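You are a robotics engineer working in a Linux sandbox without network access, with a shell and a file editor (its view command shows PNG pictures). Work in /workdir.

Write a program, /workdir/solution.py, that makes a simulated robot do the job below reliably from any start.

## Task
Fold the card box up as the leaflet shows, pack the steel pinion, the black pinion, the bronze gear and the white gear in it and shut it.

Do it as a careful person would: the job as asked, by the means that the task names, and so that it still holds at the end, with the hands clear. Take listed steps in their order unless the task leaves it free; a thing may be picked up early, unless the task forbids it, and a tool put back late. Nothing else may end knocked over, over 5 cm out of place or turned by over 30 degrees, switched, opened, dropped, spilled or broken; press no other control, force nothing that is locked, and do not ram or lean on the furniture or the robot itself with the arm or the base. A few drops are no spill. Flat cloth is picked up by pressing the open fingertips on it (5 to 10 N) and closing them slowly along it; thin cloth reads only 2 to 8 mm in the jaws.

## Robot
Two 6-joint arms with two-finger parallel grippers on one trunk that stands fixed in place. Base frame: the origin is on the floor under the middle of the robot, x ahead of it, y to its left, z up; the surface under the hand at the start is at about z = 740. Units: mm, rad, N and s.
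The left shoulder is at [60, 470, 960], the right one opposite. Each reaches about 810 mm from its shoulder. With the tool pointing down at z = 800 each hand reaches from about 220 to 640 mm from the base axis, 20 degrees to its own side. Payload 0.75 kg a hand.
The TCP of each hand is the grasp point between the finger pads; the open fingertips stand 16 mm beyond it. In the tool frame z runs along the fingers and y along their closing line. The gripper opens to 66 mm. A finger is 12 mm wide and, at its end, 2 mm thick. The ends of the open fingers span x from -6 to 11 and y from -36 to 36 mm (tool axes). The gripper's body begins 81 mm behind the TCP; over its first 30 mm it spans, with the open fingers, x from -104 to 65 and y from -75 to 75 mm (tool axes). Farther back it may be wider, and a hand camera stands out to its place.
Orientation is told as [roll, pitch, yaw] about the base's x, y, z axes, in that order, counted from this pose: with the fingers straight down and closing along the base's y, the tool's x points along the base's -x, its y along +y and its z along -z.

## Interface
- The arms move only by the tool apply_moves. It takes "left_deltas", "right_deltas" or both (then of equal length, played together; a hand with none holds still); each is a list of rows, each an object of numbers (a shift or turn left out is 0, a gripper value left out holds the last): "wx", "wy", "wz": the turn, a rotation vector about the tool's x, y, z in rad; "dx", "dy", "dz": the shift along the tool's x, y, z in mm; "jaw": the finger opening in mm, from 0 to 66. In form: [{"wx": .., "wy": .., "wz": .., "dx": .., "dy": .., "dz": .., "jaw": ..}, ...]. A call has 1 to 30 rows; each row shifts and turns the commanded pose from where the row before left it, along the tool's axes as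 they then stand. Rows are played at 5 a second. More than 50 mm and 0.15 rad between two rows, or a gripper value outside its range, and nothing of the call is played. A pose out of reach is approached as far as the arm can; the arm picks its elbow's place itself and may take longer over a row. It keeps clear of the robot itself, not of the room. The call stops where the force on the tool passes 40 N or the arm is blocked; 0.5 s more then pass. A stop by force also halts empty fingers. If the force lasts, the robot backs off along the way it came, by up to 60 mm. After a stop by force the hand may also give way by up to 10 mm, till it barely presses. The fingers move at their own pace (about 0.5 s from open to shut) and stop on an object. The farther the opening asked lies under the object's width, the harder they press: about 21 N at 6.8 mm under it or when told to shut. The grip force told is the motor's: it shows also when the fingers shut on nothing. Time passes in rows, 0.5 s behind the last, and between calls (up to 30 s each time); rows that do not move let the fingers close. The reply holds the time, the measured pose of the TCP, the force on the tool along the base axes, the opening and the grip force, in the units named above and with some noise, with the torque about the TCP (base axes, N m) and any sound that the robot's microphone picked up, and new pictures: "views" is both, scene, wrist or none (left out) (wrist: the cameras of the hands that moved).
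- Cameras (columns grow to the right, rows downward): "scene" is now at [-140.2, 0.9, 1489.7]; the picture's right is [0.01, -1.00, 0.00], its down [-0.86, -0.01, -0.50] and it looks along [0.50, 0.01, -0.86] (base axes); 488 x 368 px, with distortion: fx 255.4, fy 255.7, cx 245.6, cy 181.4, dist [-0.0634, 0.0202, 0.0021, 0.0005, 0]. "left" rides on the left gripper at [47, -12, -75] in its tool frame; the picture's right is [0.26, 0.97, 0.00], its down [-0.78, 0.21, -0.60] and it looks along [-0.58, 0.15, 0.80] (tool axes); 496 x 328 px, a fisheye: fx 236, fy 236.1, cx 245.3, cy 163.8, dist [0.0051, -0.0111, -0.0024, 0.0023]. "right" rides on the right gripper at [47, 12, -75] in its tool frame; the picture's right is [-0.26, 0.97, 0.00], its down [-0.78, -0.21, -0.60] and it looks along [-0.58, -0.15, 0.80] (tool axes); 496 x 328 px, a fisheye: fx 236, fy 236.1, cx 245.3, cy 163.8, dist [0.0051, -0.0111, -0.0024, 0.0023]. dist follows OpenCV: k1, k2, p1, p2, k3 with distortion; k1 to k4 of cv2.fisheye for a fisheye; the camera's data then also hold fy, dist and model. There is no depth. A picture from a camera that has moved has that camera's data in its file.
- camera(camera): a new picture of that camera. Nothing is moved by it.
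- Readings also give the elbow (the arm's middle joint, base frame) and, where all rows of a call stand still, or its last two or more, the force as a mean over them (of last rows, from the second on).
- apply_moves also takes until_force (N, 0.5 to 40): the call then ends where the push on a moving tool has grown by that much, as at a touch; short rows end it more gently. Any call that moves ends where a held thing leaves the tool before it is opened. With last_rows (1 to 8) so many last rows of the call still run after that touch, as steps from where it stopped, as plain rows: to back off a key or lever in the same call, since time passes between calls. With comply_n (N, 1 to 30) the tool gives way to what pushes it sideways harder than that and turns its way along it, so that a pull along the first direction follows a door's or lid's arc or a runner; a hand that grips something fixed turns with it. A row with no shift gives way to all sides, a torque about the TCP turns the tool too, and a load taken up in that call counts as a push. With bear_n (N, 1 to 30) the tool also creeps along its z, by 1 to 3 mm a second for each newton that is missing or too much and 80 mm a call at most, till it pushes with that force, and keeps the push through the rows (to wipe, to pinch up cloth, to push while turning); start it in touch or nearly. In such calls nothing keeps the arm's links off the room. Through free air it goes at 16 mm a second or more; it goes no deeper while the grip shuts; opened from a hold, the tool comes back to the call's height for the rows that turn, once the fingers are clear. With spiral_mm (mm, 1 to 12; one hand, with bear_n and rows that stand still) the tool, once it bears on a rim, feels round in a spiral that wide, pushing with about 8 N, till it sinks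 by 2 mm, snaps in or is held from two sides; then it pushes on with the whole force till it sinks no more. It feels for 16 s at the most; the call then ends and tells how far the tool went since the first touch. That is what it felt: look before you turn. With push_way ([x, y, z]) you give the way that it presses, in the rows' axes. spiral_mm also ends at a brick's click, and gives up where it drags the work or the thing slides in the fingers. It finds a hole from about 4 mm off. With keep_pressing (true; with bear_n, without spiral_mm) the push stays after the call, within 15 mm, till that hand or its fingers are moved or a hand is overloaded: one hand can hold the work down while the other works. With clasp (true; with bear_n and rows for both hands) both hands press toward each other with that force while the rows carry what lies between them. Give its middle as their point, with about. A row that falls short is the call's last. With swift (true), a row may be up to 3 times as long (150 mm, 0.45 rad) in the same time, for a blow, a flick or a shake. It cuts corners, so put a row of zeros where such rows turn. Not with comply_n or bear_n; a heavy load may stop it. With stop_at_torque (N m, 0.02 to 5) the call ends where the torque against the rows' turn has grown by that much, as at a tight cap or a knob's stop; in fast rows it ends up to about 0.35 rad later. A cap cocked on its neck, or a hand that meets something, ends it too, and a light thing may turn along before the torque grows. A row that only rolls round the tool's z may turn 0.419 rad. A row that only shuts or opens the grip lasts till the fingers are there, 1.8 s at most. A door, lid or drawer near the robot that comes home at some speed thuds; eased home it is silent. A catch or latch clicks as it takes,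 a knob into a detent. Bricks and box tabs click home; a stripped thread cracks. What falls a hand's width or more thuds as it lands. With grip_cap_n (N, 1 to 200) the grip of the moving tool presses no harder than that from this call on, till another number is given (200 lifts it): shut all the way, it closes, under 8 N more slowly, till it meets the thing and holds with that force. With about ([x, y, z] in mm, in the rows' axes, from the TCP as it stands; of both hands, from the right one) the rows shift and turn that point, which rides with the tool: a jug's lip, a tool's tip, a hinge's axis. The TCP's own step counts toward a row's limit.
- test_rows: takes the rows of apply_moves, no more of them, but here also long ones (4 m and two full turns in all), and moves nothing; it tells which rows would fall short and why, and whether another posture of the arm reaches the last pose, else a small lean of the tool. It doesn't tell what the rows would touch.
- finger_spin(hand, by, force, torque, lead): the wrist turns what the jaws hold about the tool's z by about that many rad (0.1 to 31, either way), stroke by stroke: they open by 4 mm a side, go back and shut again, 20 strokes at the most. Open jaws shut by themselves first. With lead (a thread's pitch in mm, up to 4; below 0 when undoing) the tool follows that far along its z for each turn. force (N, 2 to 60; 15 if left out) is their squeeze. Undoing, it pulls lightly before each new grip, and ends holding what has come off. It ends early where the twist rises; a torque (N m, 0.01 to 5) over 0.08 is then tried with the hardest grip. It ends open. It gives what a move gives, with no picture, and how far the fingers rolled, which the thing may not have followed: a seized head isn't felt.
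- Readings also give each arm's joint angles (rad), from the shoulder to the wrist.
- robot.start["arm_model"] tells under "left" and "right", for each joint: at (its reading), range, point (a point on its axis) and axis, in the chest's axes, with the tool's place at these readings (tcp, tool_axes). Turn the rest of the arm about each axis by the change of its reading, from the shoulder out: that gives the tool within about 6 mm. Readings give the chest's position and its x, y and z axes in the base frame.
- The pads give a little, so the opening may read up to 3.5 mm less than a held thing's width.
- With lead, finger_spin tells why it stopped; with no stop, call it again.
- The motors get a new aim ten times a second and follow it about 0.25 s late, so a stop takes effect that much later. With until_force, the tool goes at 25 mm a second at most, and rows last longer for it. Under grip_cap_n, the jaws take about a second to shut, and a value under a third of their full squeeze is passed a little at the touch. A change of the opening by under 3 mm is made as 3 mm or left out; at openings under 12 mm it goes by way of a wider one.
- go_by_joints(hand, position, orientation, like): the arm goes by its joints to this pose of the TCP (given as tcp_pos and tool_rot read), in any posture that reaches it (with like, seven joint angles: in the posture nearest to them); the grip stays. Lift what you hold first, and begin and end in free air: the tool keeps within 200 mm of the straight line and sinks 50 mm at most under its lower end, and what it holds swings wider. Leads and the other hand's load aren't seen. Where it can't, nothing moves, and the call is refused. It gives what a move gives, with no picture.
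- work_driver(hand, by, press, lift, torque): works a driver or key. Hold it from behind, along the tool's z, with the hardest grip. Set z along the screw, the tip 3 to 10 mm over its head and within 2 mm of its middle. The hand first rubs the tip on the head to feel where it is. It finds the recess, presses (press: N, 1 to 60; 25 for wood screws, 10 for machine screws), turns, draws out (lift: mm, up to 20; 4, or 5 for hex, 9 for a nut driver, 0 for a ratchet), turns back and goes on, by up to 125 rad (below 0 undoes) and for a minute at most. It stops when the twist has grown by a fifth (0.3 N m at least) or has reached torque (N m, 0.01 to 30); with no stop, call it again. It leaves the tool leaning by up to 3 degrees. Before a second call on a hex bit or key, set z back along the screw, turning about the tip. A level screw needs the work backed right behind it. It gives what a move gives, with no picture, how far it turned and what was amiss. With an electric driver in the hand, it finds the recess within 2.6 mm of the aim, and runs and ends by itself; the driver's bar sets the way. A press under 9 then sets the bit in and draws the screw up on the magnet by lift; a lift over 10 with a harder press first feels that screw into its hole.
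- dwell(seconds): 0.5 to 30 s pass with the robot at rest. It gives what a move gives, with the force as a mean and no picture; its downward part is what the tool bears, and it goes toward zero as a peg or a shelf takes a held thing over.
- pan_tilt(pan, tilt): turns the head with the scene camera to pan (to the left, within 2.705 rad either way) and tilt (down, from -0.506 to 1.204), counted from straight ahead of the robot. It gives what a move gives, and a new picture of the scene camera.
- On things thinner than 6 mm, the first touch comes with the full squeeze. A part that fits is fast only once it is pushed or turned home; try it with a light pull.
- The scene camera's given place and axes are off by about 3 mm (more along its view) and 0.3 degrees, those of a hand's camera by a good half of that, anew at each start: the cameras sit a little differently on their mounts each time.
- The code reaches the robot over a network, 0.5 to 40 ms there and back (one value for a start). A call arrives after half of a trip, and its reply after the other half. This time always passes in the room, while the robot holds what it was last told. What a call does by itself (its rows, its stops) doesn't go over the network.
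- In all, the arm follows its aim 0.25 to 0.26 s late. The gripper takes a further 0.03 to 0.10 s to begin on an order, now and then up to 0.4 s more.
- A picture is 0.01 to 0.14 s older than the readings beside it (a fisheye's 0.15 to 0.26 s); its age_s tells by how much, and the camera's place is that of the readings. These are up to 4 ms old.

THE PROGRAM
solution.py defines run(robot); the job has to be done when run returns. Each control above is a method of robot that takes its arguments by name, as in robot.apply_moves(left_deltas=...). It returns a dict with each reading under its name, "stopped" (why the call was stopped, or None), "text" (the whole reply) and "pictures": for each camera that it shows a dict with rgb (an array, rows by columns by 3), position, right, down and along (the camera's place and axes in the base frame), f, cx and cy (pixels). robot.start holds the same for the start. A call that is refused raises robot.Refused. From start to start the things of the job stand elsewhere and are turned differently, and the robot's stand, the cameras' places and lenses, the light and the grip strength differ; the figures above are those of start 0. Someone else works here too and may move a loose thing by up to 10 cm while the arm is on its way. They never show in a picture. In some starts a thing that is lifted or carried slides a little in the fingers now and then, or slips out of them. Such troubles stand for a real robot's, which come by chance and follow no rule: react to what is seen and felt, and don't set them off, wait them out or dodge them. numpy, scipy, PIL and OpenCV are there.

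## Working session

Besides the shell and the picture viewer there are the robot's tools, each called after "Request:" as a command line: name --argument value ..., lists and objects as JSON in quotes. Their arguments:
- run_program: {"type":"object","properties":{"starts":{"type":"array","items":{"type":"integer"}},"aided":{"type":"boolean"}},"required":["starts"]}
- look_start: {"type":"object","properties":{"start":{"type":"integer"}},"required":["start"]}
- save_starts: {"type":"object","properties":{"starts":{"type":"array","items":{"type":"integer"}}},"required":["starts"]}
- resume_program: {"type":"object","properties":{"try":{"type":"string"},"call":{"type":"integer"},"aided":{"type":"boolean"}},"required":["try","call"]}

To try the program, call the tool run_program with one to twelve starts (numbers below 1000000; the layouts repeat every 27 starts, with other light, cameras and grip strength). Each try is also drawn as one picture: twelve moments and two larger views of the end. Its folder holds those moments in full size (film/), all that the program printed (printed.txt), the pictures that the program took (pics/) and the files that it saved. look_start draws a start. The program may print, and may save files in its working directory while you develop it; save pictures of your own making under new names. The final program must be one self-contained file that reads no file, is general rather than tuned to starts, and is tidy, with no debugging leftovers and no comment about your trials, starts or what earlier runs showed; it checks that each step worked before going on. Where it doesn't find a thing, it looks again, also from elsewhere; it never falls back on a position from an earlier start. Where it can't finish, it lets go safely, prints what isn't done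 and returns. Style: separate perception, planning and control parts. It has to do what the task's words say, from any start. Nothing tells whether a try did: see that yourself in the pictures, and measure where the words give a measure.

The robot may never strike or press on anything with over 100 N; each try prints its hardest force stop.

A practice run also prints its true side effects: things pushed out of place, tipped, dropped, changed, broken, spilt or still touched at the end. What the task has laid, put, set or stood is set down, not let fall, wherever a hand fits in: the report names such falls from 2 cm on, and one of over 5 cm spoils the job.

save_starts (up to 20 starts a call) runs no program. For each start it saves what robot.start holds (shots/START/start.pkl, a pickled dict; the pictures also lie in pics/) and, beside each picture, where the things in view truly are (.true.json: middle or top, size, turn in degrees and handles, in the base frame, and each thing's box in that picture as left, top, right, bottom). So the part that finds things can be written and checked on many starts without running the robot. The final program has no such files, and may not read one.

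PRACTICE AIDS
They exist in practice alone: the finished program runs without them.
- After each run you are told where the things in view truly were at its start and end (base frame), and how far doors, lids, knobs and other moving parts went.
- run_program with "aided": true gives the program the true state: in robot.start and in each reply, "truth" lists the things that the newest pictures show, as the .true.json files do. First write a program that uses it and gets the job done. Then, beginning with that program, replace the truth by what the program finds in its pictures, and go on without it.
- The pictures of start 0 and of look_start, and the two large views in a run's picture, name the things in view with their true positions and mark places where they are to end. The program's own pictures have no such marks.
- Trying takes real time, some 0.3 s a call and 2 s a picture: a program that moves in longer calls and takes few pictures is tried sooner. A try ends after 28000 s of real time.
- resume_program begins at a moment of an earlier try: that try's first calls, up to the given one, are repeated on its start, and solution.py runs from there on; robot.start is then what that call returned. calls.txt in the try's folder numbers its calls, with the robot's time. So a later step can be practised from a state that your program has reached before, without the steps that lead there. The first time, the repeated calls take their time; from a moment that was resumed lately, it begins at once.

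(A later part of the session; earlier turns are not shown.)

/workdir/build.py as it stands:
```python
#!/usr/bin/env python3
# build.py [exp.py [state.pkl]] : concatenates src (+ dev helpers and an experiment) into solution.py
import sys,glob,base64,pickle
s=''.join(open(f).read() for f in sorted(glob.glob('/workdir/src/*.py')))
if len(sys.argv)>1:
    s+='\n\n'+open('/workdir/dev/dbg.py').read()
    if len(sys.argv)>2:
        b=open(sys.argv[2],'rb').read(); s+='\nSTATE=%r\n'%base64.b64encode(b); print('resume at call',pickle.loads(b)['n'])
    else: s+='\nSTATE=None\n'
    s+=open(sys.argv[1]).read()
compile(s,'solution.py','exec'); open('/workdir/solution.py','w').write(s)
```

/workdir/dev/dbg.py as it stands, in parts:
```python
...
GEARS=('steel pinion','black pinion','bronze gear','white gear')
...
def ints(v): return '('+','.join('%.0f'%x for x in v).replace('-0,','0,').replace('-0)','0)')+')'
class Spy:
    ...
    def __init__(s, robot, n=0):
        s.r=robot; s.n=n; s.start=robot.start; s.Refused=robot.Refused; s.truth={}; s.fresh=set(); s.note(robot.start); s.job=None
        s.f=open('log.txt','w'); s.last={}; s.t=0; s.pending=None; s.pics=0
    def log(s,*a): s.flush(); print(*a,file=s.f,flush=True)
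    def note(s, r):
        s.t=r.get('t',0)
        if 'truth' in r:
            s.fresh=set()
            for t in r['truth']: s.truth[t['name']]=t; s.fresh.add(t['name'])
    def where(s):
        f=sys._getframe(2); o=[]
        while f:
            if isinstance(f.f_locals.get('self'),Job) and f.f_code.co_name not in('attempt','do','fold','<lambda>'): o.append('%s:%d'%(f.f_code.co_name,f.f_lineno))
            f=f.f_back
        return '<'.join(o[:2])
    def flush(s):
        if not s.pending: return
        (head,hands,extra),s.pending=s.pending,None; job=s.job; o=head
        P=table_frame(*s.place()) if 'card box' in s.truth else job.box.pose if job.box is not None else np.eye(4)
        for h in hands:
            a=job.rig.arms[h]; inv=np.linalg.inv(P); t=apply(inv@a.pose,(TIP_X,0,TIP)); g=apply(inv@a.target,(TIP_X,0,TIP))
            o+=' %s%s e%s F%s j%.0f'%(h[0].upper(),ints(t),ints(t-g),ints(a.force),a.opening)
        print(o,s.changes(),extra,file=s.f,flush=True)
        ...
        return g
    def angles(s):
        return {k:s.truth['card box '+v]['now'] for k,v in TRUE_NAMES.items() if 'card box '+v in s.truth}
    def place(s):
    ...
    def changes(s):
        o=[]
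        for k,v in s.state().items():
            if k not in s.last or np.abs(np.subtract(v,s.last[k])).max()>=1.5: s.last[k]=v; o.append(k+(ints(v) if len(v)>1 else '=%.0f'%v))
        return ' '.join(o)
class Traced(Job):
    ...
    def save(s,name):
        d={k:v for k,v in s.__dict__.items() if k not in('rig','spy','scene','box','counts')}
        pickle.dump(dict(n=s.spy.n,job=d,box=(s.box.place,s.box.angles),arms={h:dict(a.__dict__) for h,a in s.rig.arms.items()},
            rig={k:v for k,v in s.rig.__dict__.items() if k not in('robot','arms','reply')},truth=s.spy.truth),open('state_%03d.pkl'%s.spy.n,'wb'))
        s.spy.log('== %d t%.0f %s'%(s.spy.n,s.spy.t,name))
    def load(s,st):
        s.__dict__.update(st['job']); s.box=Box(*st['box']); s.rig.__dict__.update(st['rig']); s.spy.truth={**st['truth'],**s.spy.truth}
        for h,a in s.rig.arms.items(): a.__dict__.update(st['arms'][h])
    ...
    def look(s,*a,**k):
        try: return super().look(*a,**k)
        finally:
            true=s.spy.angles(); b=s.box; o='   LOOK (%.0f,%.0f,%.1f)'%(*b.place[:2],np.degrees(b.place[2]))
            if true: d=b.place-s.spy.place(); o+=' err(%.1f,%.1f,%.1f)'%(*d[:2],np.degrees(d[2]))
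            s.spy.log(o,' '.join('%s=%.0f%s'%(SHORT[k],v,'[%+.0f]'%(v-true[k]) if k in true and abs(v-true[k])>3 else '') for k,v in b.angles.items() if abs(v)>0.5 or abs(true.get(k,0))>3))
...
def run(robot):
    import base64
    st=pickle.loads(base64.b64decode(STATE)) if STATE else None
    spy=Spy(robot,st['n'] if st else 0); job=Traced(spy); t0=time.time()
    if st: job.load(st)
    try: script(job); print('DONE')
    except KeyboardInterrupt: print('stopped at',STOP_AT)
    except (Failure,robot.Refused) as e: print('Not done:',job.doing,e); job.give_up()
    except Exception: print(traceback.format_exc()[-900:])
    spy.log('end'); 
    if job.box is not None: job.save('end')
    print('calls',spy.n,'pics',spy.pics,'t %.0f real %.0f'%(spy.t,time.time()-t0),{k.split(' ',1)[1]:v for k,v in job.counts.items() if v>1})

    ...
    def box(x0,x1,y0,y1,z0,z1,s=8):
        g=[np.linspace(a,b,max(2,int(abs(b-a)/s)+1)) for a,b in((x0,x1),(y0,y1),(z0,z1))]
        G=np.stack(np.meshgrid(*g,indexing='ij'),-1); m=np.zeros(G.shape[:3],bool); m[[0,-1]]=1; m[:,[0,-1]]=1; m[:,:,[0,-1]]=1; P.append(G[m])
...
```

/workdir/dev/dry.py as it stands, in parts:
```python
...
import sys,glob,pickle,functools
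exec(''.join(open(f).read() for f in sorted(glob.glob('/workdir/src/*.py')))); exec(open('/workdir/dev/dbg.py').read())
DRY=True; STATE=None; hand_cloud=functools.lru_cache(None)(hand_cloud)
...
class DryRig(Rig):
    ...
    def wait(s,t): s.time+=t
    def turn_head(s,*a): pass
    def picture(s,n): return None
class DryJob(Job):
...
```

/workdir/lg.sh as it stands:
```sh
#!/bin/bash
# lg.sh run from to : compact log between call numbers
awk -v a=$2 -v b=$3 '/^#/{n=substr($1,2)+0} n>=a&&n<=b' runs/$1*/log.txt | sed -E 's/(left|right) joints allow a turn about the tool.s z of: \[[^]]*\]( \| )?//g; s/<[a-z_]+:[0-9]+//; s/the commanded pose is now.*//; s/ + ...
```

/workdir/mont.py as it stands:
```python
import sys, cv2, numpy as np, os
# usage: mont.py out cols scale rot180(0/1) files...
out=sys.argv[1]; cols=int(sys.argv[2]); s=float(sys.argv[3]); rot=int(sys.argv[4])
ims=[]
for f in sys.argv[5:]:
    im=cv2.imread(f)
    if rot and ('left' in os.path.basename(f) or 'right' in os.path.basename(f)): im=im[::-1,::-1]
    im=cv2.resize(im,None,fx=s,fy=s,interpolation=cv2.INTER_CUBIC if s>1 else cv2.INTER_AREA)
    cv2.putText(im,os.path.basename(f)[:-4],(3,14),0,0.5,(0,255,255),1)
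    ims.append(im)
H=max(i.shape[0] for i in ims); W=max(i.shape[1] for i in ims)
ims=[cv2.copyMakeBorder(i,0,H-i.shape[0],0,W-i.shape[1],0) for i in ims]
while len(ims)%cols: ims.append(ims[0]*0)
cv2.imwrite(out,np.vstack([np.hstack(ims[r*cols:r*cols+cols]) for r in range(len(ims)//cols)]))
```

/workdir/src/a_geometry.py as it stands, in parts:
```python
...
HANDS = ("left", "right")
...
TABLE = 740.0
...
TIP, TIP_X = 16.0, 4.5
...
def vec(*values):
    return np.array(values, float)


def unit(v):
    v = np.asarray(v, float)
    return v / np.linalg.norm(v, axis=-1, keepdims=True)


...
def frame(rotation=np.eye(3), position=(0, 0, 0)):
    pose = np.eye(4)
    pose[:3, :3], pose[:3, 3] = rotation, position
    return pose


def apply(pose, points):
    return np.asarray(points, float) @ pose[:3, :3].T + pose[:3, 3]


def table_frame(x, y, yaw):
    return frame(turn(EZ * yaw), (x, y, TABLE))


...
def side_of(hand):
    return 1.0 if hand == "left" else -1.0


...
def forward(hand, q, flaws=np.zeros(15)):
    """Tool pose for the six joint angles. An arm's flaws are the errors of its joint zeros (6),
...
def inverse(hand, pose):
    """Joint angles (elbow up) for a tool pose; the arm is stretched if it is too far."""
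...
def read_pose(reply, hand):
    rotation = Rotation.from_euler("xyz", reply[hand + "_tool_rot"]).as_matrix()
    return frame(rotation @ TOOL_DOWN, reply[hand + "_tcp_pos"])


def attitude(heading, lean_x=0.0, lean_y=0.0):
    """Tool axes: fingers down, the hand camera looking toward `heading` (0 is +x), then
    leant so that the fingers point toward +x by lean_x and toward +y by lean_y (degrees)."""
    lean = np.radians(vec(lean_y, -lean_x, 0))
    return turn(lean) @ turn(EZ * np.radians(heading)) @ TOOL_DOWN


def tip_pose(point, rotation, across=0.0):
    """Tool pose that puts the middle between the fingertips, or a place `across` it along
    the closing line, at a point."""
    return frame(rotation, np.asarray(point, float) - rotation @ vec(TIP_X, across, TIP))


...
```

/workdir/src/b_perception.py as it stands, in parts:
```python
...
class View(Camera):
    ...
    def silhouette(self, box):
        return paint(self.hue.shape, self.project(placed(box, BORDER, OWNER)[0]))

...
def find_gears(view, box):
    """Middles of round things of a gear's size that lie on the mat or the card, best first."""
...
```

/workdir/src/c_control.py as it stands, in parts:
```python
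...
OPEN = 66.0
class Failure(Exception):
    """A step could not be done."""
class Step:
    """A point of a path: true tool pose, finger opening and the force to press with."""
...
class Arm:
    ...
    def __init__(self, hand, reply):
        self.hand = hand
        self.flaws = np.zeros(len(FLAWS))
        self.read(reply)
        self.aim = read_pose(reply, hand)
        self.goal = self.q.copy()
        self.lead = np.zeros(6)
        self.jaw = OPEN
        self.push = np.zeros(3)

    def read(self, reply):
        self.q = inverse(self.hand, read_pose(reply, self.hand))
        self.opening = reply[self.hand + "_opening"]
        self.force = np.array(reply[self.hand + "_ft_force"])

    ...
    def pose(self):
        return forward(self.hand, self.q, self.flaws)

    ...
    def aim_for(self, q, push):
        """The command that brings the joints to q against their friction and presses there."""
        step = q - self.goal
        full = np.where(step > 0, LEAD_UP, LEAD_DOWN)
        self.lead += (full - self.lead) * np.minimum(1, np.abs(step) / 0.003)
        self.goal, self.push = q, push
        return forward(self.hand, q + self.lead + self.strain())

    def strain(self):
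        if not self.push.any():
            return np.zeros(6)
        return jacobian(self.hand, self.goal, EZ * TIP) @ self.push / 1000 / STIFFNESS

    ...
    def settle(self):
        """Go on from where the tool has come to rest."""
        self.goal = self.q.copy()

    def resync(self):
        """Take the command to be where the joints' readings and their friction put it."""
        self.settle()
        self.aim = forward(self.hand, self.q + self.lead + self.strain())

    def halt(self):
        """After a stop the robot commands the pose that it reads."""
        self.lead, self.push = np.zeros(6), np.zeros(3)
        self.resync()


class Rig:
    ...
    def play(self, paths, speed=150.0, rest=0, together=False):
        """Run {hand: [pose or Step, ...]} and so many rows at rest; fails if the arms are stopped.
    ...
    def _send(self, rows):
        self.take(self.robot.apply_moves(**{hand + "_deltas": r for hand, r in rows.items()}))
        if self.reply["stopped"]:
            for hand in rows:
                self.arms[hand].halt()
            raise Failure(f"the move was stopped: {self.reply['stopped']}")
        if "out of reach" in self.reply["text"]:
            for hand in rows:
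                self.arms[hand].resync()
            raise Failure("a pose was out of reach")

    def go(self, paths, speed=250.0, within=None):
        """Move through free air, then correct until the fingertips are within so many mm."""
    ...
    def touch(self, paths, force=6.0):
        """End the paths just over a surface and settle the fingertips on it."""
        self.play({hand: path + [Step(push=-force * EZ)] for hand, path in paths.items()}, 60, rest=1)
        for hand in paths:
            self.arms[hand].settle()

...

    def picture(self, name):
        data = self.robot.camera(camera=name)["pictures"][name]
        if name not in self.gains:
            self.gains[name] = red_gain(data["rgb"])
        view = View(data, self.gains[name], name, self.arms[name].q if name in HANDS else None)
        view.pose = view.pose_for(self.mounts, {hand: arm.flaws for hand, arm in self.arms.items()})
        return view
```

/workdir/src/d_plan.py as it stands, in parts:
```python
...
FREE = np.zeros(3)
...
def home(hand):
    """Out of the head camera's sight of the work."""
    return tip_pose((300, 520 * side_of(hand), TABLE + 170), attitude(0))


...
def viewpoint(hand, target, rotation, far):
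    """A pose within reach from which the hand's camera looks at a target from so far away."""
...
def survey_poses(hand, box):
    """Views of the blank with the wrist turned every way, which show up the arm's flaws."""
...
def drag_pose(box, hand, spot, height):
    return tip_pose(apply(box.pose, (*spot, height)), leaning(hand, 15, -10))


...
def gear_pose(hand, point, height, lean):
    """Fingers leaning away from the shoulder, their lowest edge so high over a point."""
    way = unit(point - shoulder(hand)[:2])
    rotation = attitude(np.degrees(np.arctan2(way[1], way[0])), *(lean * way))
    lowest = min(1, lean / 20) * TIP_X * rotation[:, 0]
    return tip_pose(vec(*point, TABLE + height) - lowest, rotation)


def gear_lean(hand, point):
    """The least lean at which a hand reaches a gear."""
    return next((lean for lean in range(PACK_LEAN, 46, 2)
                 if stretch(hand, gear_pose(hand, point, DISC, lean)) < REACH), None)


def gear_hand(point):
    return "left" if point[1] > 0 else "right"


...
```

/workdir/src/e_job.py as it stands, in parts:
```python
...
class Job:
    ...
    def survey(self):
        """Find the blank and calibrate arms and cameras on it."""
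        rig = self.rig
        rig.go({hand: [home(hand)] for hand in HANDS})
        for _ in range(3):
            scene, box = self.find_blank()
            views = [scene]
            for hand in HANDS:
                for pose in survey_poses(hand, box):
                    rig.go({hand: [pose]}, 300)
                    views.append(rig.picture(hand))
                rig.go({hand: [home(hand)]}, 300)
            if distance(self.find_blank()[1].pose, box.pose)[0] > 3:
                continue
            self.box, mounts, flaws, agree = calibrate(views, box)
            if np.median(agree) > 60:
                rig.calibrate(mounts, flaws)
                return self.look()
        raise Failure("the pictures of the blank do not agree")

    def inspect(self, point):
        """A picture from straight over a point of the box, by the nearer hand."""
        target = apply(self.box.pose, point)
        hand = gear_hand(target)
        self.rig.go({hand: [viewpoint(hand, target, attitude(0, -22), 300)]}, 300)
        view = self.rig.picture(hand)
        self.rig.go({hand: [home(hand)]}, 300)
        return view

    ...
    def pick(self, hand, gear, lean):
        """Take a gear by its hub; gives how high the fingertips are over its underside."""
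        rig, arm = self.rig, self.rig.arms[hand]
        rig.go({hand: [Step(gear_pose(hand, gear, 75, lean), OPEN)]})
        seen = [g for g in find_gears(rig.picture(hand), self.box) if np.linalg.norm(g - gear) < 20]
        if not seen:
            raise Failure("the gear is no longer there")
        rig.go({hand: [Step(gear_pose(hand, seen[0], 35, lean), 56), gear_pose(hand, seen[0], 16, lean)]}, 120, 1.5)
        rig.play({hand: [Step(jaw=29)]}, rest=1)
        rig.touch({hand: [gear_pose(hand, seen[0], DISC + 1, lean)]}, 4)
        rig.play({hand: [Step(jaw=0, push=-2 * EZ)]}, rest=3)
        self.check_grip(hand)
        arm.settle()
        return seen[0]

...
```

```bash
cd /workdir && ./lg.sh 055 366 567 | grep -v "^#.* pry:1[0-9]* R.*j66$" | cut -c1-160
```

```text
#366 let_go:1055  L(121,449,97) e(202,-43,-73) F(2,0,-6) j49
#367 let_go:1057  L(-83,492,172) e(-2,0,2) F(10,4,-2) j66
   LOOK (375,27,-0.7) err(-5.7,-1.5,-0.7)
#369 drag:1078  L(-7,201,15) e(-3,3,9) F(3,0,4) j0 R(-11,-116,12) e(-5,-4,6) F(3,-1,6) j0
#370 drag:1079  L(-9,200,6) e(-30,-18,-0) F(2,3,17) j0 R(-11,-115,11) e(-34,-19,-0) F(-12,-14,30) j0 box(383,30,0,0)
#371 drag:1087  L(-7,202,6) e(-1,3,-30) F(-12,3,10) j0 R(-12,-114,11) e(-1,0,-30) F(-15,-12,16) j0 box(414,49,1,0)
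#372 drag:1088  L(-4,203,36) e(1,2,-0) F(4,-2,-7) j0 R(-10,-115,31) e(0,-2,-10) F(4,3,-6) j0 box(413,47,1,0)
#373 let_go:1055  L(-5,203,37) e(103,-271,-133) F(5,-3,-7) j14
#374 let_go:1057  L(-110,473,170) e(-2,-1,0) F(10,2,0) j66
#375 let_go:1055  R(-9,-114,34) e(109,452,-136) F(5,6,-5) j14
#376 let_go:1057  R(-116,-566,170) e(-3,1,-0) F(9,-2,-0) j66
   LOOK (407,46,0.2) err(-6.1,-1.0,0.2)
#378 fold_side:1224  R(-70,-133,100) e(-3,-2,0) F(-7,-9,1) j66
#379 hold:1043  L(-6,15,14) e(0,0,7) F(-7,7,4) j0
#380 hold:1045  L(-6,14,8) e(0,0,-0) F(-2,3,12) j0
#381 hold:1046  L(-6,14,8) e(0,0,-0) F(-10,10,14) j0
#382 pry:1187  R(-120,-10,19) e(-3,-6,-2) F(2,3,4) j66 box(414,46,1,0)
#383 pry:1187  R(-117,-2,23) e(0,1,2) F(-5,-14,3) j66
#384 pry:1187  R(-119,-3,20) e(-1,0,8) F(0,3,4) j66
#385 pry:1188  R(-119,-3,13) e(0,0,0) F(-6,-12,17) j66
#386 pry:1190  L(-8,15,8) e(0,0,-0) F(13,-5,1) j0 box(406,47,0,0)
#387 pry:1193  L(-12,15,8) e(-4,1,-0) F(16,-6,11) j0 R(-109,-6,13) e(-1,-1,-2) F(-12,-1,12) j66
#388 pry:1195  R(-109,-7,13) e(-1,-1,-5) F(-12,0,-3) j66
#389 pry:1195  R(-109,-6,14) e(-1,-1,-8) F(-10,7,-6) j66
#390 pry:1195  R(-109,-6,15) e(-2,-1,-11) F(-10,6,-6) j66 nS=3
#391 pry:1195  R(-109,-6,16) e(-2,-1,-12) F(-14,0,-8) j66
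#392 pry:1195  R(-109,-6,17) e(-2,-1,-13) F(-16,-2,-9) j66 nS=5
#393 pry:1195  R(-109,-6,18) e(-2,-1,-13) F(-16,-3,-9) j66 nS=7
#394 pry:1195  R(-109,-6,20) e(-3,-1,-14) F(-15,-2,-8) j66
#395 pry:1195  R(-108,-6,23) e(-3,-1,-13) F(-15,-2,-8) j66 nS=12
#396 pry:1195  R(-108,-6,24) e(-3,-1,-13) F(-17,-4,-7) j66 box(408,48,1,0) nS=13
#397 pry:1195  R(-108,-7,26) e(-3,-1,-14) F(-16,-3,-7) j66 nS=15
#398 pry:1195  R(-108,-7,26) e(-4,-1,-15) F(-17,-4,-8) j66 box(409,48,1,0)
#399 pry:1195  R(-107,-7,29) e(-2,-1,-12) F(-14,0,-8) j66 nS=19
#400 pry:1201 dwell L(-17,15,7) e(-5,3,-1) F(11,-1,12) j0 R(-105,-6,34) e(6,-1,-1) F(-13,-2,-5) j66 nS=24
#401 pry:1205  L(-17,15,8) e(0,0,0) F(2,2,12) j0 R(-111,-5,31) e(2,20,10) F(7,14,-4) j66 box(412,50,2,0) nS=8
#402 pry:1207  R(-114,-24,14) e(-12,1,-29) F(0,1,4) j66
#403 fold_side:1228  L(-18,16,8) e(0,3,-0) F(15,-4,11) j0 R(-97,-28,41) e(-54,6,3) F(-13,-6,-3) j66 box(413,53,2,0) nS=40
#404 fold_side:1232  L(-19,16,8) e(0,4,-0) F(2,-1,10) j0 R(-42,-32,37) e(1,3,-0) F(-15,-10,15) j27 nS=143 nB=-16 nF=-16
#405 fold_side:1233 dwell L(-19,16,8) e(0,4,-0) F(2,-2,11) j0 R(-40,-32,35) e(39,-2,-68) F(-11,-5,11) j27 nS=147 nB=-28 nF=-28
#406 fold_side:1235  R(-79,-27,99) e(0,3,-3) F(0,-1,-7) j50 nS=86 nB=-12 nF=-13
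#407 let_go:1055  R(-79,-27,100) e(66,541,-70) F(4,5,-4) j64
#408 let_go:1057  R(-146,-564,164) e(-1,3,-6) F(-8,3,-3) j64
#409 let_go:1055  L(-19,13,9) e(68,-457,-161) F(2,-2,-2) j14 box(411,55,3,0)
#410 let_go:1057  L(-85,468,169) e(2,-2,-1) F(10,2,0) j66
#412 inspect:1013  L(-71,39,183) e(3,0,-5) F(-14,13,-3) j66
#413 inspect:1014 pic left
#414 inspect:1015  L(-85,467,168) e(1,-3,-2) F(10,3,1) j66
   LOOK (404,52,2.2) err(-7.4,-2.6,-0.8) nS=85 nB=-13 nF=11[+24]
== 414 t626 folding the far side up
#415 drag:1078  L(-6,195,13) e(0,-3,7) F(2,-1,4) j0 R(-12,-134,17) e(-4,3,11) F(2,2,3) j0
#416 drag:1079  L(-6,195,6) e(49,130,-2) F(-4,4,20) j0 R(-13,-135,11) e(61,130,1) F(-16,-15,20) j0
#417 drag:1087  L(-10,186,6) e(5,2,-32) F(-6,12,13) j0 R(-19,-143,13) e(2,4,-26) F(9,6,4) j0 box(370,-66,1,0)
#418 drag:1088  L(-13,183,32) e(0,-1,-5) F(-1,0,-6) j0 R(-20,-144,41) e(0,2,1) F(8,5,-6) j0
#419 let_go:1055  L(-12,182,35) e(50,-405,-135) F(7,-5,-6) j14
#420 let_go:1057  L(-64,589,168) e(-2,1,-2) F(11,2,1) j66
#421 let_go:1055  R(-21,-145,41) e(54,307,-129) F(4,3,-6) j14
#422 let_go:1057  R(-75,-449,170) e(2,3,-0) F(9,-2,0) j66
   LOOK (362,-68,0.3) err(-7.1,-1.0,-0.7) nS=85 nB=-12 nF=11[+23]
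#424 drag:1078  L(-6,199,14) e(-1,0,8) F(3,0,4) j0 R(-10,-136,13) e(-2,0,7) F(2,0,7) j0
#425 drag:1079  L(-7,198,6) e(7,12,-0) F(-2,3,12) j0 R(-10,-136,12) e(9,12,0) F(-8,-10,30) j0
#426 drag:1087  L(-7,198,6) e(2,2,-30) F(-7,13,13) j0 R(-10,-136,13) e(1,2,-29) F(10,5,2) j0 box(364,-76,0,0)
#427 drag:1088  L(-8,197,36) e(1,1,0) F(1,-2,-6) j0 R(-11,-137,40) e(0,0,-2) F(1,2,-6) j0
#428 let_go:1055  L(-9,198,37) e(51,-398,-133) F(-1,1,-7) j14
#429 let_go:1057  L(-59,594,165) e(-1,-2,-5) F(9,2,-0) j66
#430 let_go:1055  R(-11,-138,42) e(57,306,-128) F(3,1,-6) j14
#431 let_go:1057  R(-65,-441,168) e(-1,3,-2) F(10,-1,0) j66
   LOOK (356,-77,0.0) err(-7.5,-0.8,0.0) nS=85 nB=-12 nF=10[+23]
#433 fold_side:1224  R(48,-129,97) e(-4,2,-3) F(-9,-4,1) j66
#434 hold:1043  L(-10,16,13) e(-3,1,6) F(2,-2,4) j0
#435 hold:1045  L(-10,17,7) e(0,0,0) F(-6,10,12) j0 box(365,-79,0,0)
#436 hold:1046  L(-10,17,7) e(0,0,-0) F(-4,8,14) j0
#437 pry:1187  R(98,-5,17) e(-3,1,-7) F(-1,-3,5) j66
#438 pry:1187  R(98,-8,19) e(-2,-2,-5) F(11,8,-7) j66
#439 pry:1187  R(104,-4,26) e(3,1,2) F(0,0,-5) j66
#440 pry:1187  R(100,-3,27) e(0,2,3) F(10,8,-4) j66
#441 pry:1187  R(101,-5,25) e(0,0,10) F(4,4,2) j66
#442 pry:1188  R(101,-7,17) e(0,0,0) F(1,0,16) j64
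#443 pry:1190  L(-7,17,7) e(0,0,0) F(-14,12,12) j0 box(368,-80,1,0)
#444 pry:1193  L(-7,17,6) e(0,0,-0) F(-15,7,24) j0 R(97,-7,17) e(-1,-1,-1) F(31,12,-1) j66
#445 pry:1195  R(97,-7,20) e(-1,-3,-2) F(27,9,-6) j66 fS=3
#446 pry:1195  R(97,-7,22) e(-1,-3,-3) F(26,9,-7) j66 fS=5
#447 pry:1195  R(96,-7,26) e(-1,-3,-3) F(28,9,-7) j66 fS=10
#448 pry:1195  R(95,-8,30) e(-1,-3,-1) F(28,10,-6) j66 fS=14
#449 pry:1195  R(95,-8,32) e(-1,-3,-1) F(26,8,-6) j66 fS=17
#450 pry:1195  R(95,-8,34) e(-2,-4,1) F(25,8,-5) j66 box(367,-81,0,0) fS=19
#451 pry:1201 dwell L(-6,17,6) e(-1,-1,-0) F(-13,4,26) j0 R(94,-7,36) e(-6,-1,0) F(20,4,-4) j66 fS=20
#452 pry:1205  L(-6,17,6) e(0,0,0) F(4,-7,22) j0 R(101,-8,38) e(1,16,17) F(-15,-9,2) j66 fS=7
#453 pry:1207  R(100,-28,18) e(12,-3,-27) F(0,1,5) j66
#454 fold_side:1228  L(-7,17,6) e(0,0,0) F(-13,9,26) j0 R(85,-28,45) e(57,0,9) F(22,5,-3) j66 fS=39
#455 fold_side:1232  L(-7,17,6) e(0,0,-0) F(1,0,25) j0 R(28,-30,42) e(0,-2,5) F(15,4,10) j27 fS=143 fB=-16 fF=-16
#456 fold_side:1233 dwell L(-7,16,6) e(-1,0,0) F(0,0,25) j0 R(26,-30,40) e(-38,-4,-63) F(11,2,8) j27 fS=146 fB=-27 fF=-27
#457 fold_side:1235  R(63,-28,104) e(-1,-2,1) F(0,1,-6) j50 fS=85 fB=-11 fF=-11
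#458 let_go:1055  R(64,-28,105) e(124,411,-65) F(-1,0,-6) j64
#459 let_go:1057  R(-61,-436,167) e(0,3,-3) F(10,-2,-1) j64
#460 let_go:1055  L(-7,16,7) e(67,-584,-163) F(-8,9,6) j14
#461 let_go:1057  L(-85,596,165) e(-8,-1,-5) F(9,2,1) j66 box(366,-79,-1,0)
#463 inspect:1013  R(-74,-39,189) e(0,0,1) F(-9,-10,-3) j64
#464 inspect:1014 pic right
#465 inspect:1015  R(-58,-439,167) e(0,3,-3) F(8,-2,2) j64
   LOOK (360,-79,-0.6) err(-5.8,-0.3,0.4) fS=84 fB=-11 fF=-14 nS=83 nB=-12 nF=11[+23]
== 465 t740 folding the front ears in
#466 drag:1078  L(-9,199,13) e(-3,0,7) F(2,-2,5) j0 R(-5,-133,17) e(1,3,11) F(3,1,4) j0
#467 drag:1079  L(-9,199,5) e(-12,-35,0) F(-2,4,19) j0 R(-4,-132,13) e(-16,-35,-1) F(-10,-9,23) j0
#468 drag:1087  L(-9,202,6) e(-1,-3,-29) F(6,-8,2) j0 R(-3,-125,13) e(2,2,-30) F(-10,-8,7) j0 box(380,-50,0,0)
#469 drag:1088  L(-10,205,31) e(-3,1,-4) F(3,-3,-6) j0 R(-3,-124,45) e(2,3,2) F(-1,0,-6) j0
#470 let_go:1055  L(-10,205,31) e(67,-364,-139) F(2,-2,-6) j14
#471 let_go:1057  L(-79,567,170) e(0,-2,-0) F(7,1,-1) j66
#472 let_go:1055  R(-1,-124,48) e(80,347,-122) F(2,2,-6) j14
#473 let_go:1057  R(-83,-469,168) e(-3,2,-2) F(9,-2,-0) j66
   LOOK (373,-50,-0.2) err(-6.9,-1.3,-0.2) fS=84 fB=-11 fF=-13 nS=83 nB=-12 nF=10[+23]
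#475 hold:1043  L(-8,41,13) e(-1,2,6) F(-1,2,4) j0
#476 hold:1045  L(-9,40,6) e(0,0,-0) F(-3,5,12) j0
#477 hold:1046  L(-9,40,6) e(0,0,-0) F(4,-4,23) j0
#478 fold_ears:1261  R(-41,-141,97) e(44,-20,65) F(-8,-6,0) j66
#479 fold_ears:1262  R(-85,-127,27) e(0,-5,-5) F(2,2,4) j43
#480 fold_ears:1262  R(-85,-119,35) e(0,2,3) F(0,-2,-8) j43
#481 fold_ears:1262  R(-86,-122,31) e(-1,0,-1) F(2,3,4) j43
#482 twist:1244  R(-85,-122,31) e(-22,-80,-3) F(2,2,6) j3 nS=83 nF=3
#483 twist:1245  R(-63,-47,31) e(4,-7,-2) F(-8,-23,8) j2 nS=87 nF=143
#484 twist:1245  R(-64,-47,31) e(2,-6,-2) F(-4,-21,11) j2 nF=145
#485 twist:1246 dwell L(-8,40,6) e(1,1,-1) F(0,3,27) j0 R(-64,-47,31) e(-18,34,-3) F(-1,-16,12) j2
#486 twist:1247  R(-45,-82,33) e(1,-1,-2) F(7,9,-5) j2 nF=88
#487 twist:1248  R(-46,-83,33) e(4,-2,-61) F(3,6,-7) j26 nF=86
#488 fold_ears:1264  R(-50,-79,93) e(-72,61,-7) F(0,-2,-6) j26
#489 fold_ears:1261  R(22,-139,98) e(-66,-17,68) F(-10,-7,0) j26
#490 fold_ears:1262  R(85,-118,26) e(-2,4,-4) F(4,3,4) j44
#491 fold_ears:1262  R(88,-127,28) e(0,-4,-2) F(15,11,-5) j44
#492 fold_ears:1262  R(87,-121,34) e(0,2,3) F(-5,-4,-3) j44
#493 fold_ears:1262  R(88,-122,29) e(0,0,-1) F(3,2,4) j44
#494 twist:1244  R(87,-123,29) e(36,-81,-4) F(-4,-2,9) j6 fS=79 fF=-8
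#495 twist:1245  R(54,-42,32) e(3,-1,-1) F(-18,-18,4) j2 fS=83 fF=146
#496 twist:1246 dwell L(-9,40,6) e(1,1,-1) F(0,3,26) j0 R(55,-42,32) e(24,39,-2) F(-12,-12,5) j2
#497 twist:1247  R(34,-82,34) e(2,-2,-1) F(17,13,-5) j2 fS=85 fF=87
#498 twist:1248  R(33,-83,34) e(-3,-3,-60) F(4,4,-4) j26
#499 fold_ears:1264  R(37,-81,91) e(1,-1,-4) F(-1,0,-5) j26
#500 let_go:1055  R(37,-81,92) e(113,389,-78) F(-2,0,-5) j40
#501 let_go:1057  R(-78,-467,171) e(-1,3,1) F(10,-2,-2) j66
#502 let_go:1055  L(-11,40,7) e(76,-530,-163) F(-6,9,7) j14
#503 let_go:1057  L(-82,567,168) e(-1,-2,-2) F(11,2,-0) j66
#505 inspect:1013  R(-76,-40,189) e(-2,-1,1) F(-10,-11,-1) j66
#506 inspect:1014 pic right
#507 inspect:1015  R(-83,-468,170) e(-2,3,0) F(10,-2,0) j66
   LOOK (375,-50,-0.5) err(-6.3,-0.7,-0.5) fS=85 fB=-11 fF=94[+8] nS=84 nB=-12 nF=85
== 507 t841 folding the back ears in
#508 drag:1078  L(-5,199,16) e(1,-1,10) F(2,-1,3) j0 R(-10,-134,18) e(-3,2,12) F(4,1,3) j0
#509 drag:1079  L(-6,198,5) e(2,-95,1) F(6,-2,15) j0 R(-10,-134,12) e(0,-95,-1) F(-6,-7,22) j0 box(382,-48,0,0)
#510 drag:1087  L(-6,206,7) e(1,-1,-28) F(9,-6,-0) j0 R(-13,-125,12) e(-1,-1,-31) F(-9,-9,7) j0 box(383,37,0,0)
#511 drag:1088  L(-8,207,35) e(0,0,-0) F(0,-1,-7) j0 R(-13,-124,44) e(-2,1,1) F(-1,-1,-6) j0
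#512 let_go:1055  L(-7,207,37) e(76,-276,-133) F(4,-1,-6) j14
#513 let_go:1057  L(-84,482,170) e(0,0,-0) F(9,2,0) j66
#514 let_go:1055  R(-12,-123,47) e(71,435,-123) F(3,4,-5) j14
#515 let_go:1057  R(-87,-558,170) e(-4,0,-0) F(7,-2,-1) j66
   LOOK (377,36,-0.5) err(-6.0,-1.8,-0.5) fS=85 fB=-11 fF=93[+7] nS=84 nB=-12 nF=85
#517 hold:1043  R(-8,-45,13) e(-2,-3,6) F(-8,-8,6) j0
#518 hold:1045  R(-7,-44,12) e(0,0,-0) F(-11,-12,17) j0 box(386,44,0,0) nS=85
#519 hold:1046  R(-7,-45,12) e(0,0,-0) F(-5,-7,24) j0
#520 fold_ears:1261  L(-41,134,99) e(60,19,68) F(-7,8,1) j66
#521 fold_ears:1262  L(-100,118,26) e(1,3,-4) F(1,-3,4) j43
#522 fold_ears:1262  L(-101,114,33) e(0,-1,2) F(-1,0,-7) j43
#523 fold_ears:1262  L(-101,116,29) e(0,0,-2) F(2,-3,4) j43
#524 fold_ears:1262  L(-104,117,30) e(-3,2,-0) F(-1,1,-7) j43
#525 fold_ears:1262  L(-99,113,32) e(2,-2,1) F(3,-5,-7) j43
#526 twist:1244  L(-90,114,33) e(-26,80,-0) F(7,-5,-2) j4 box(383,45,1,0) nS=80 nB=2
#527 twist:1245  L(-67,45,34) e(0,0,0) F(0,4,1) j2 box(388,42,-1,0) nS=86 nB=146 stopped in row 27 (left hand): the force on the tool passed its limit at 40 N (
!!  the move was stopped: stopped in row 27 (left hand): the force on the tool passed its limit at 40 N (the readings are from after the stop);
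#528 let_go:1055  L(-66,45,34) e(25,-432,-136) F(2,0,-0) j16 nS=83 nB=135
#529 let_go:1057  L(-95,475,164) e(-3,-2,-6) F(-8,-3,-3) j66 nS=75 nB=75
#530 let_go:1055  R(-4,-38,28) e(87,526,-142) F(-1,-1,-6) j14 box(391,44,0,0) fS=80 nS=73
#531 let_go:1057  R(-90,-561,176) e(1,3,6) F(9,-2,0) j66
#533 inspect:1013  L(-73,37,188) e(-2,1,1) F(-9,12,-2) j66
#534 inspect:1014 pic left
#535 inspect:1015  L(-93,470,165) e(-2,-6,-5) F(9,2,0) j66
   LOOK (384,40,-0.5) err(-7.0,-4.1,-0.5) fS=81 fB=-13 fF=92[+7] nS=84[+12] nB=85[+9] nF=85
== 535 t909 folding the back ears in
#536 hold:1043  R(-1,-40,40) e(6,4,33) F(-4,-4,3) j0
#537 hold:1045  R(-3,-40,25) e(0,0,-0) F(-3,-4,4) j0
#538 hold:1046  R(-5,-45,19) e(-3,-5,-6) F(2,1,3) j0
#539 fold_ears:1261  L(22,133,104) e(-68,16,74) F(-10,7,0) j66
#540 fold_ears:1262  L(87,114,29) e(-3,-3,-1) F(2,-1,3) j44
#541 fold_ears:1262  L(90,119,26) e(0,2,-4) F(3,-2,-2) j44
#542 fold_ears:1262  L(91,114,35) e(1,-3,5) F(-5,3,-3) j44
#543 fold_ears:1262  L(88,119,25) e(-2,1,-5) F(17,-12,-5) j44
#544 fold_ears:1262  L(90,119,30) e(0,1,-0) F(-1,1,-6) j44
#545 twist:1244  L(71,118,33) e(35,82,-0) F(4,-2,-5) j2 box(405,46,-3,1) fB=12 nF=79
#546 twist:1245  L(35,62,38) e(-1,-6,4) F(-12,10,2) j2 box(450,4,33,1) fS=86 nS=66 fB=113
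#547 twist:1246 dwell L(35,61,38) e(-4,-50,3) F(-8,6,2) j2 R(-61,30,14) e(-9,-4,-11) F(-1,-1,3) j0
#548 twist:1247  L(42,105,36) e(1,-1,1) F(12,-12,-5) j2 box(448,9,34,0) nS=63 fB=54
#549 twist:1248  L(43,107,35) e(-2,4,-59) F(12,-10,-5) j26
#550 fold_ears:1264  L(47,103,95) e(1,0,1) F(-1,1,-6) j26
#551 let_go:1055  L(47,103,98) e(-117,-404,-72) F(-1,1,-5) j40
#552 let_go:1057  L(161,506,170) e(-4,0,-0) F(11,1,-2) j66
#553 let_go:1055  R(-44,28,24) e(357,397,-146) F(-1,0,-5) j14 box(441,6,32,0) nS=69
#554 let_go:1057  R(-401,-369,177) e(-2,2,7) F(10,-2,-1) j66
#556 inspect:1013  L(-66,119,187) e(-1,2,-1) F(-12,12,-4) j66
#557 inspect:1014 pic left
#558 inspect:1015  L(152,507,168) e(-1,-3,-2) F(9,2,1) j66
   LOOK (435,2,32.6) err(-5.7,-3.7,0.6) fS=90[+6] fB=85[+31] fF=91[+6] nS=88[+19] nB=3[-72] nF=85[+6]
== 558 t964 folding the back ears in
#559 drag:1078  L(-8,200,20) e(-1,0,14) F(3,-1,4) j0 R(-17,-133,41) e(4,2,35) F(4,2,2) j0
#560 drag:1079  L(-8,201,6) e(-80,-37,0) F(2,1,9) j0 R(-17,-133,25) e(98,-98,2) F(3,3,4) j0
#561 drag:1087  L(25,218,7) e(-2,-2,-29) F(-11,2,9) j0 R(-134,-67,37) e(0,2,-16) F(10,9,-6) j0 box(450,36,27,0)
#562 drag:1088  L(28,217,38) e(0,-2,2) F(-2,-1,-6) j0 R(-128,-68,74) e(6,1,22) F(-2,-1,-7) j0
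#563 let_go:1055  L(28,216,40) e(-60,-281,-130) F(2,-1,-7) j14
#564 let_go:1057  L(86,496,170) e(-3,-1,-0) F(10,2,0) j66
#565 let_go:1055  R(-126,-69,78) e(263,358,-92) F(-2,-1,-4) j14
#566 let_go:1057  R(-390,-425,168) e(-4,3,-2) F(10,-3,-0) j66
   LOOK (444,36,27.1) err(-5.8,-0.9,0.1) fS=87 fB=85[+31] fF=91[+5] nS=88[+18] nB=1[-74] nF=85[+6]
== 567 t0 setting the gears aside
```

```bash
cd /workdir && ls runs/055_start0/pics | grep png | sed -n '24,60p' | tr '\n' ' '; python3 mont.py tmp/m.png 2 1.3 0 runs/055_start0/pics/05[0-2]_left.png runs/055_start0/pics/19[1-3]_left.png runs/055_start0/pics/2[56][0-9]_right.png runs/055_start0/pics/35[0-2]_left.png
```

```text
051_right.png 053_right.png 056_scene.png 057_scene.png 058_scene.png 060_left.png 074_scene.png 076_left.png 089_scene.png 091_left.png 104_scene.png 106_left.png 119_scene.png 121_left.png 130_scene.png 132_left.png 141_scene.png 143_left.png 152_scene.png 154_left.png 166_scene.png 168_left.png 176_scene.png 178_left.png 188_scene.png 190_left.png 202_scene.png 204_left.png 215_scene.png 216_scene.png 218_left.png 236_scene.png 238_left.png 250_scene.png 252_left.png 267_scene.png 269_right.png [ WARN:0@0.010] global loadsave.cpp:275 findDecoder imread_('runs/055_start0/pics/05[0-2]_left.png'): can't open/read file: check file path/integrity
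Traceback (most recent call last):
  File "/workdir/mont.py", line 8, in <module>
    im=cv2.resize(im,None,fx=s,fy=s,interpolation=cv2.INTER_CUBIC if s>1 else cv2.INTER_AREA)
cv2.error: OpenCV(4.12.0) /io/opencv/modules/imgproc/src/resize.cpp:4208: error: (-215:Assertion failed) !ssize.empty() in function 'resize'
```

```bash
cd /workdir
python3 - <<'EOF'
p='/workdir/src/c_control.py'; s=open(p).read()
s=s.replace('''        self.lead = np.zeros(6)
        self.jaw = OPEN
''','''        self.lead = np.zeros(6)
        self.bias = np.zeros(6)
        self.jaw = OPEN
''')
s=s.replace('''        self.goal, self.push = q, push
        return forward(self.hand, q + self.lead + self.strain())
''','''        self.bias *= np.exp(-np.linalg.norm(step) / 0.7)
        self.goal, self.push = q, push
        return forward(self.hand, q + self.lead + self.bias + self.strain())
''')
s=s.replace('''        """Take the command to be where the joints' readings and their friction put it."""
        self.settle()
        self.aim = forward(self.hand, self.q + self.lead + self.strain())
''','''        """Go on from where the tool is, with the command as it stands."""
        self.settle()
        self.bias = inverse(self.hand, self.aim) - self.q - self.lead - self.strain()
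''')
s=s.replace('''        self.lead, self.push = np.zeros(6), np.zeros(3)
        self.resync()
''','''        self.aim, self.lead, self.push = forward(self.hand, self.q), np.zeros(6), np.zeros(3)
        self.resync()
''')
s=s.replace('''            for hand in rows:
                self.arms[hand].resync()
            raise Failure("a pose was out of reach")''','''            for hand in rows:
                arm = self.arms[hand]
                arm.aim = forward(hand, arm.q + arm.lead)
                arm.settle()
            raise Failure("a pose was out of reach")''')
s=s.replace('''    def picture(self, name):
''','''    def picture(self, name, path=None):
        """A view; a hand first goes along a path and comes to rest, as its pictures lag."""
        if path:
            self.play({name: path}, 300, rest=3)
''')
open(p,'w').write(s)
p='/workdir/src/e_job.py'; s=open(p).read()
s=s.replace('''                for pose in survey_poses(hand, box):
                    rig.go({hand: [pose]}, 300)
                    views.append(rig.picture(hand))
''','''                views += [rig.picture(hand, [pose]) for pose in survey_poses(hand, box)]
''')
s=s.replace('''        self.rig.go({hand: [viewpoint(hand, target, attitude(0, -22), 300)]}, 300)
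        view = self.rig.picture(hand)
''','''        view = self.rig.picture(hand, [viewpoint(hand, target, attitude(0, -22), 300)])
''')
s=s.replace('''        rig.go({hand: [Step(gear_pose(hand, gear, 75, lean), OPEN)]})
        seen = [g for g in find_gears(rig.picture(hand), self.box) if''','''        view = rig.picture(hand, [Step(gear_pose(hand, gear, 75, lean), OPEN)])
        seen = [g for g in find_gears(view, self.box) if''')
open(p,'w').write(s)

p='/workdir/dev/dbg.py'; s=open(p).read()
a=s.index("    def flush(s):"); b=s.index("    def angles(s):")
s=s[:a]+'''    def true_box(s):
        return s.gauge@table_frame(*s.place())
    def __getattr__(s, name):
        f=getattr(s.r,name)
        def g(**k):
            w=s.where(); r=f(**k); s.n+=1; s.note(r); job=s.job
            extra=[l for l in r['text'].split('\\n') if not l.startswith(('t:','left_','right_','chest','head','truth','stops so far','left joints allow','right joints allow'))] if name!='camera' else []
            if name=='camera': s.pics+=1; name_='pic %s'%k['camera']
            else: name_=name if name!='apply_moves' else ''
            o='#%d %s %s'%(s.n,w,name_)
            P=s.true_box() if 'card box' in s.truth else job.box.pose if job.box is not None else np.eye(4)
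            for h in HANDS:
                a=job.rig.arms[h]
                if h+'_deltas' in k or (name=='dwell' and a.pose[2,3]<TABLE+160):
                    q=inverse(h,read_pose(r,h)); inv=np.linalg.inv(P); t=apply(inv@forward(h,q,a.flaws),(TIP_X,0,TIP)); g=apply(inv@a.target,(TIP_X,0,TIP))
                    o+=' %s%s e%s F%s j%.0f'%(h[0].upper(),ints(t),ints(t-g),ints(r[h+'_ft_force']),r[h+'_opening'])
                    s.joints.append(dict(n=s.n,hand=h,name=name,where=w,q=q,before=a.q.copy(),cmd=inverse(h,a.aim),goal=a.goal.copy(),lead=a.lead.copy(),bias=a.bias.copy(),push=a.push.copy(),rows=len(k.get(h+'_deltas',[])),force=r[h+'_ft_force']))
            print(o,s.changes(),' | '.join(extra)[:130],file=s.f,flush=True)
            return r
        return g
'''+s[b:]
s=s.replace("s.pending=None; s.pics=0","s.pics=0; s.joints=[]; s.gauge=np.eye(4)").replace("s.flush(); print","print")
s=s.replace("s.t=r.get('t',0)","s.t=r.get('t',getattr(s,'t',0))").replace("s.last={}; s.t=0;","s.last={};")
s=s.replace("            if true: d=b.place-s.spy.place(); o+=","""            if true and (s.spy.gauge==np.eye(4)).all(): s.spy.gauge=b.pose@np.linalg.inv(table_frame(*s.spy.place())); o+=' gauge%s'%ints(10*(b.place-s.spy.place())*(1,1,57))
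            if true: T=s.spy.true_box(); d=b.place-(*T[:2,3],np.arctan2(T[1,0],T[0,0])); o+=""")
s=s.replace("truth=s.spy.truth)","truth=s.spy.truth,gauge=s.spy.gauge)").replace("s.spy.truth={**st['truth'],**s.spy.truth}","s.spy.truth={**st['truth'],**s.spy.truth}; s.spy.gauge=st['gauge']")
s=s.replace("    spy.log('end'); ","    spy.log('end'); pickle.dump(spy.joints,open('joints.pkl','wb'))")
open(p,'w').write(s)
p='/workdir/dev/dry.py'; s=open(p).read()
s=s.replace("    def picture(s,n): return None","    def picture(s,n,path=None):\n        if path: s.play({n:path},300,rest=3)")
open(p,'w').write(s)
EOF
cat > dev/f1.py <<'EOF'
def script(job):
    job.survey(); job.save('surveyed'); rig=job.rig; box=job.box; rng=np.random.default_rng(1)
    for h in HANDS:
        s=side_of(h)
        for g in find_gears(job.scene,box):
            if gear_hand(g)!=h: continue
            v=rig.picture(h,[Step(gear_pose(h,g,75,gear_lean(h,g)),OPEN)])
            T=[apply(job.spy.gauge,job.spy.truth[n]['centre'])[:2] for n in GEARS]; t=min(T,key=lambda t:np.linalg.norm(t-g))
            job.spy.log('gear',h,gear_lean(h,g),t,'scene',g-t,'hand',[x-t for x in find_gears(v,box) if np.linalg.norm(x-g)<25])
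        rig.go({h:[home(h)]},300)
    for h in HANDS:
        for spot in ((0,0),(60,120*side_of(h))):
            rig.go({h:[Step(drag_pose(box,h,spot,90),0),drag_pose(box,h,spot,16)]}); rig.touch({h:[drag_pose(box,h,spot,6)]},7); rig.play({h:[Step(push=FREE),drag_pose(box,h,spot,90)]})
        rig.go({h:[home(h)]},300)
    for base in (lambda h:tip_pose((380,130*side_of(h),830),attitude(0,-5,-10*side_of(h))),lambda h:gear_pose(h,vec(560,250*side_of(h)),70,14),lambda h:tip_pose((330,350*side_of(h),830),attitude(0,0,0))):
        rig.play({h:[base(h)] for h in HANDS},250,rest=1); rig.wait(1)
        for size in (3,3,3,3,8,8,8,20,20):
            rig.play({h:[frame(position=size*unit(rng.normal(size=3)))@base(h)] for h in HANDS},150,rest=1)
            if rng.random()<0.3: rig.wait(2)
EOF
./build.py dev/f1.py
```

```text
(no output)
```

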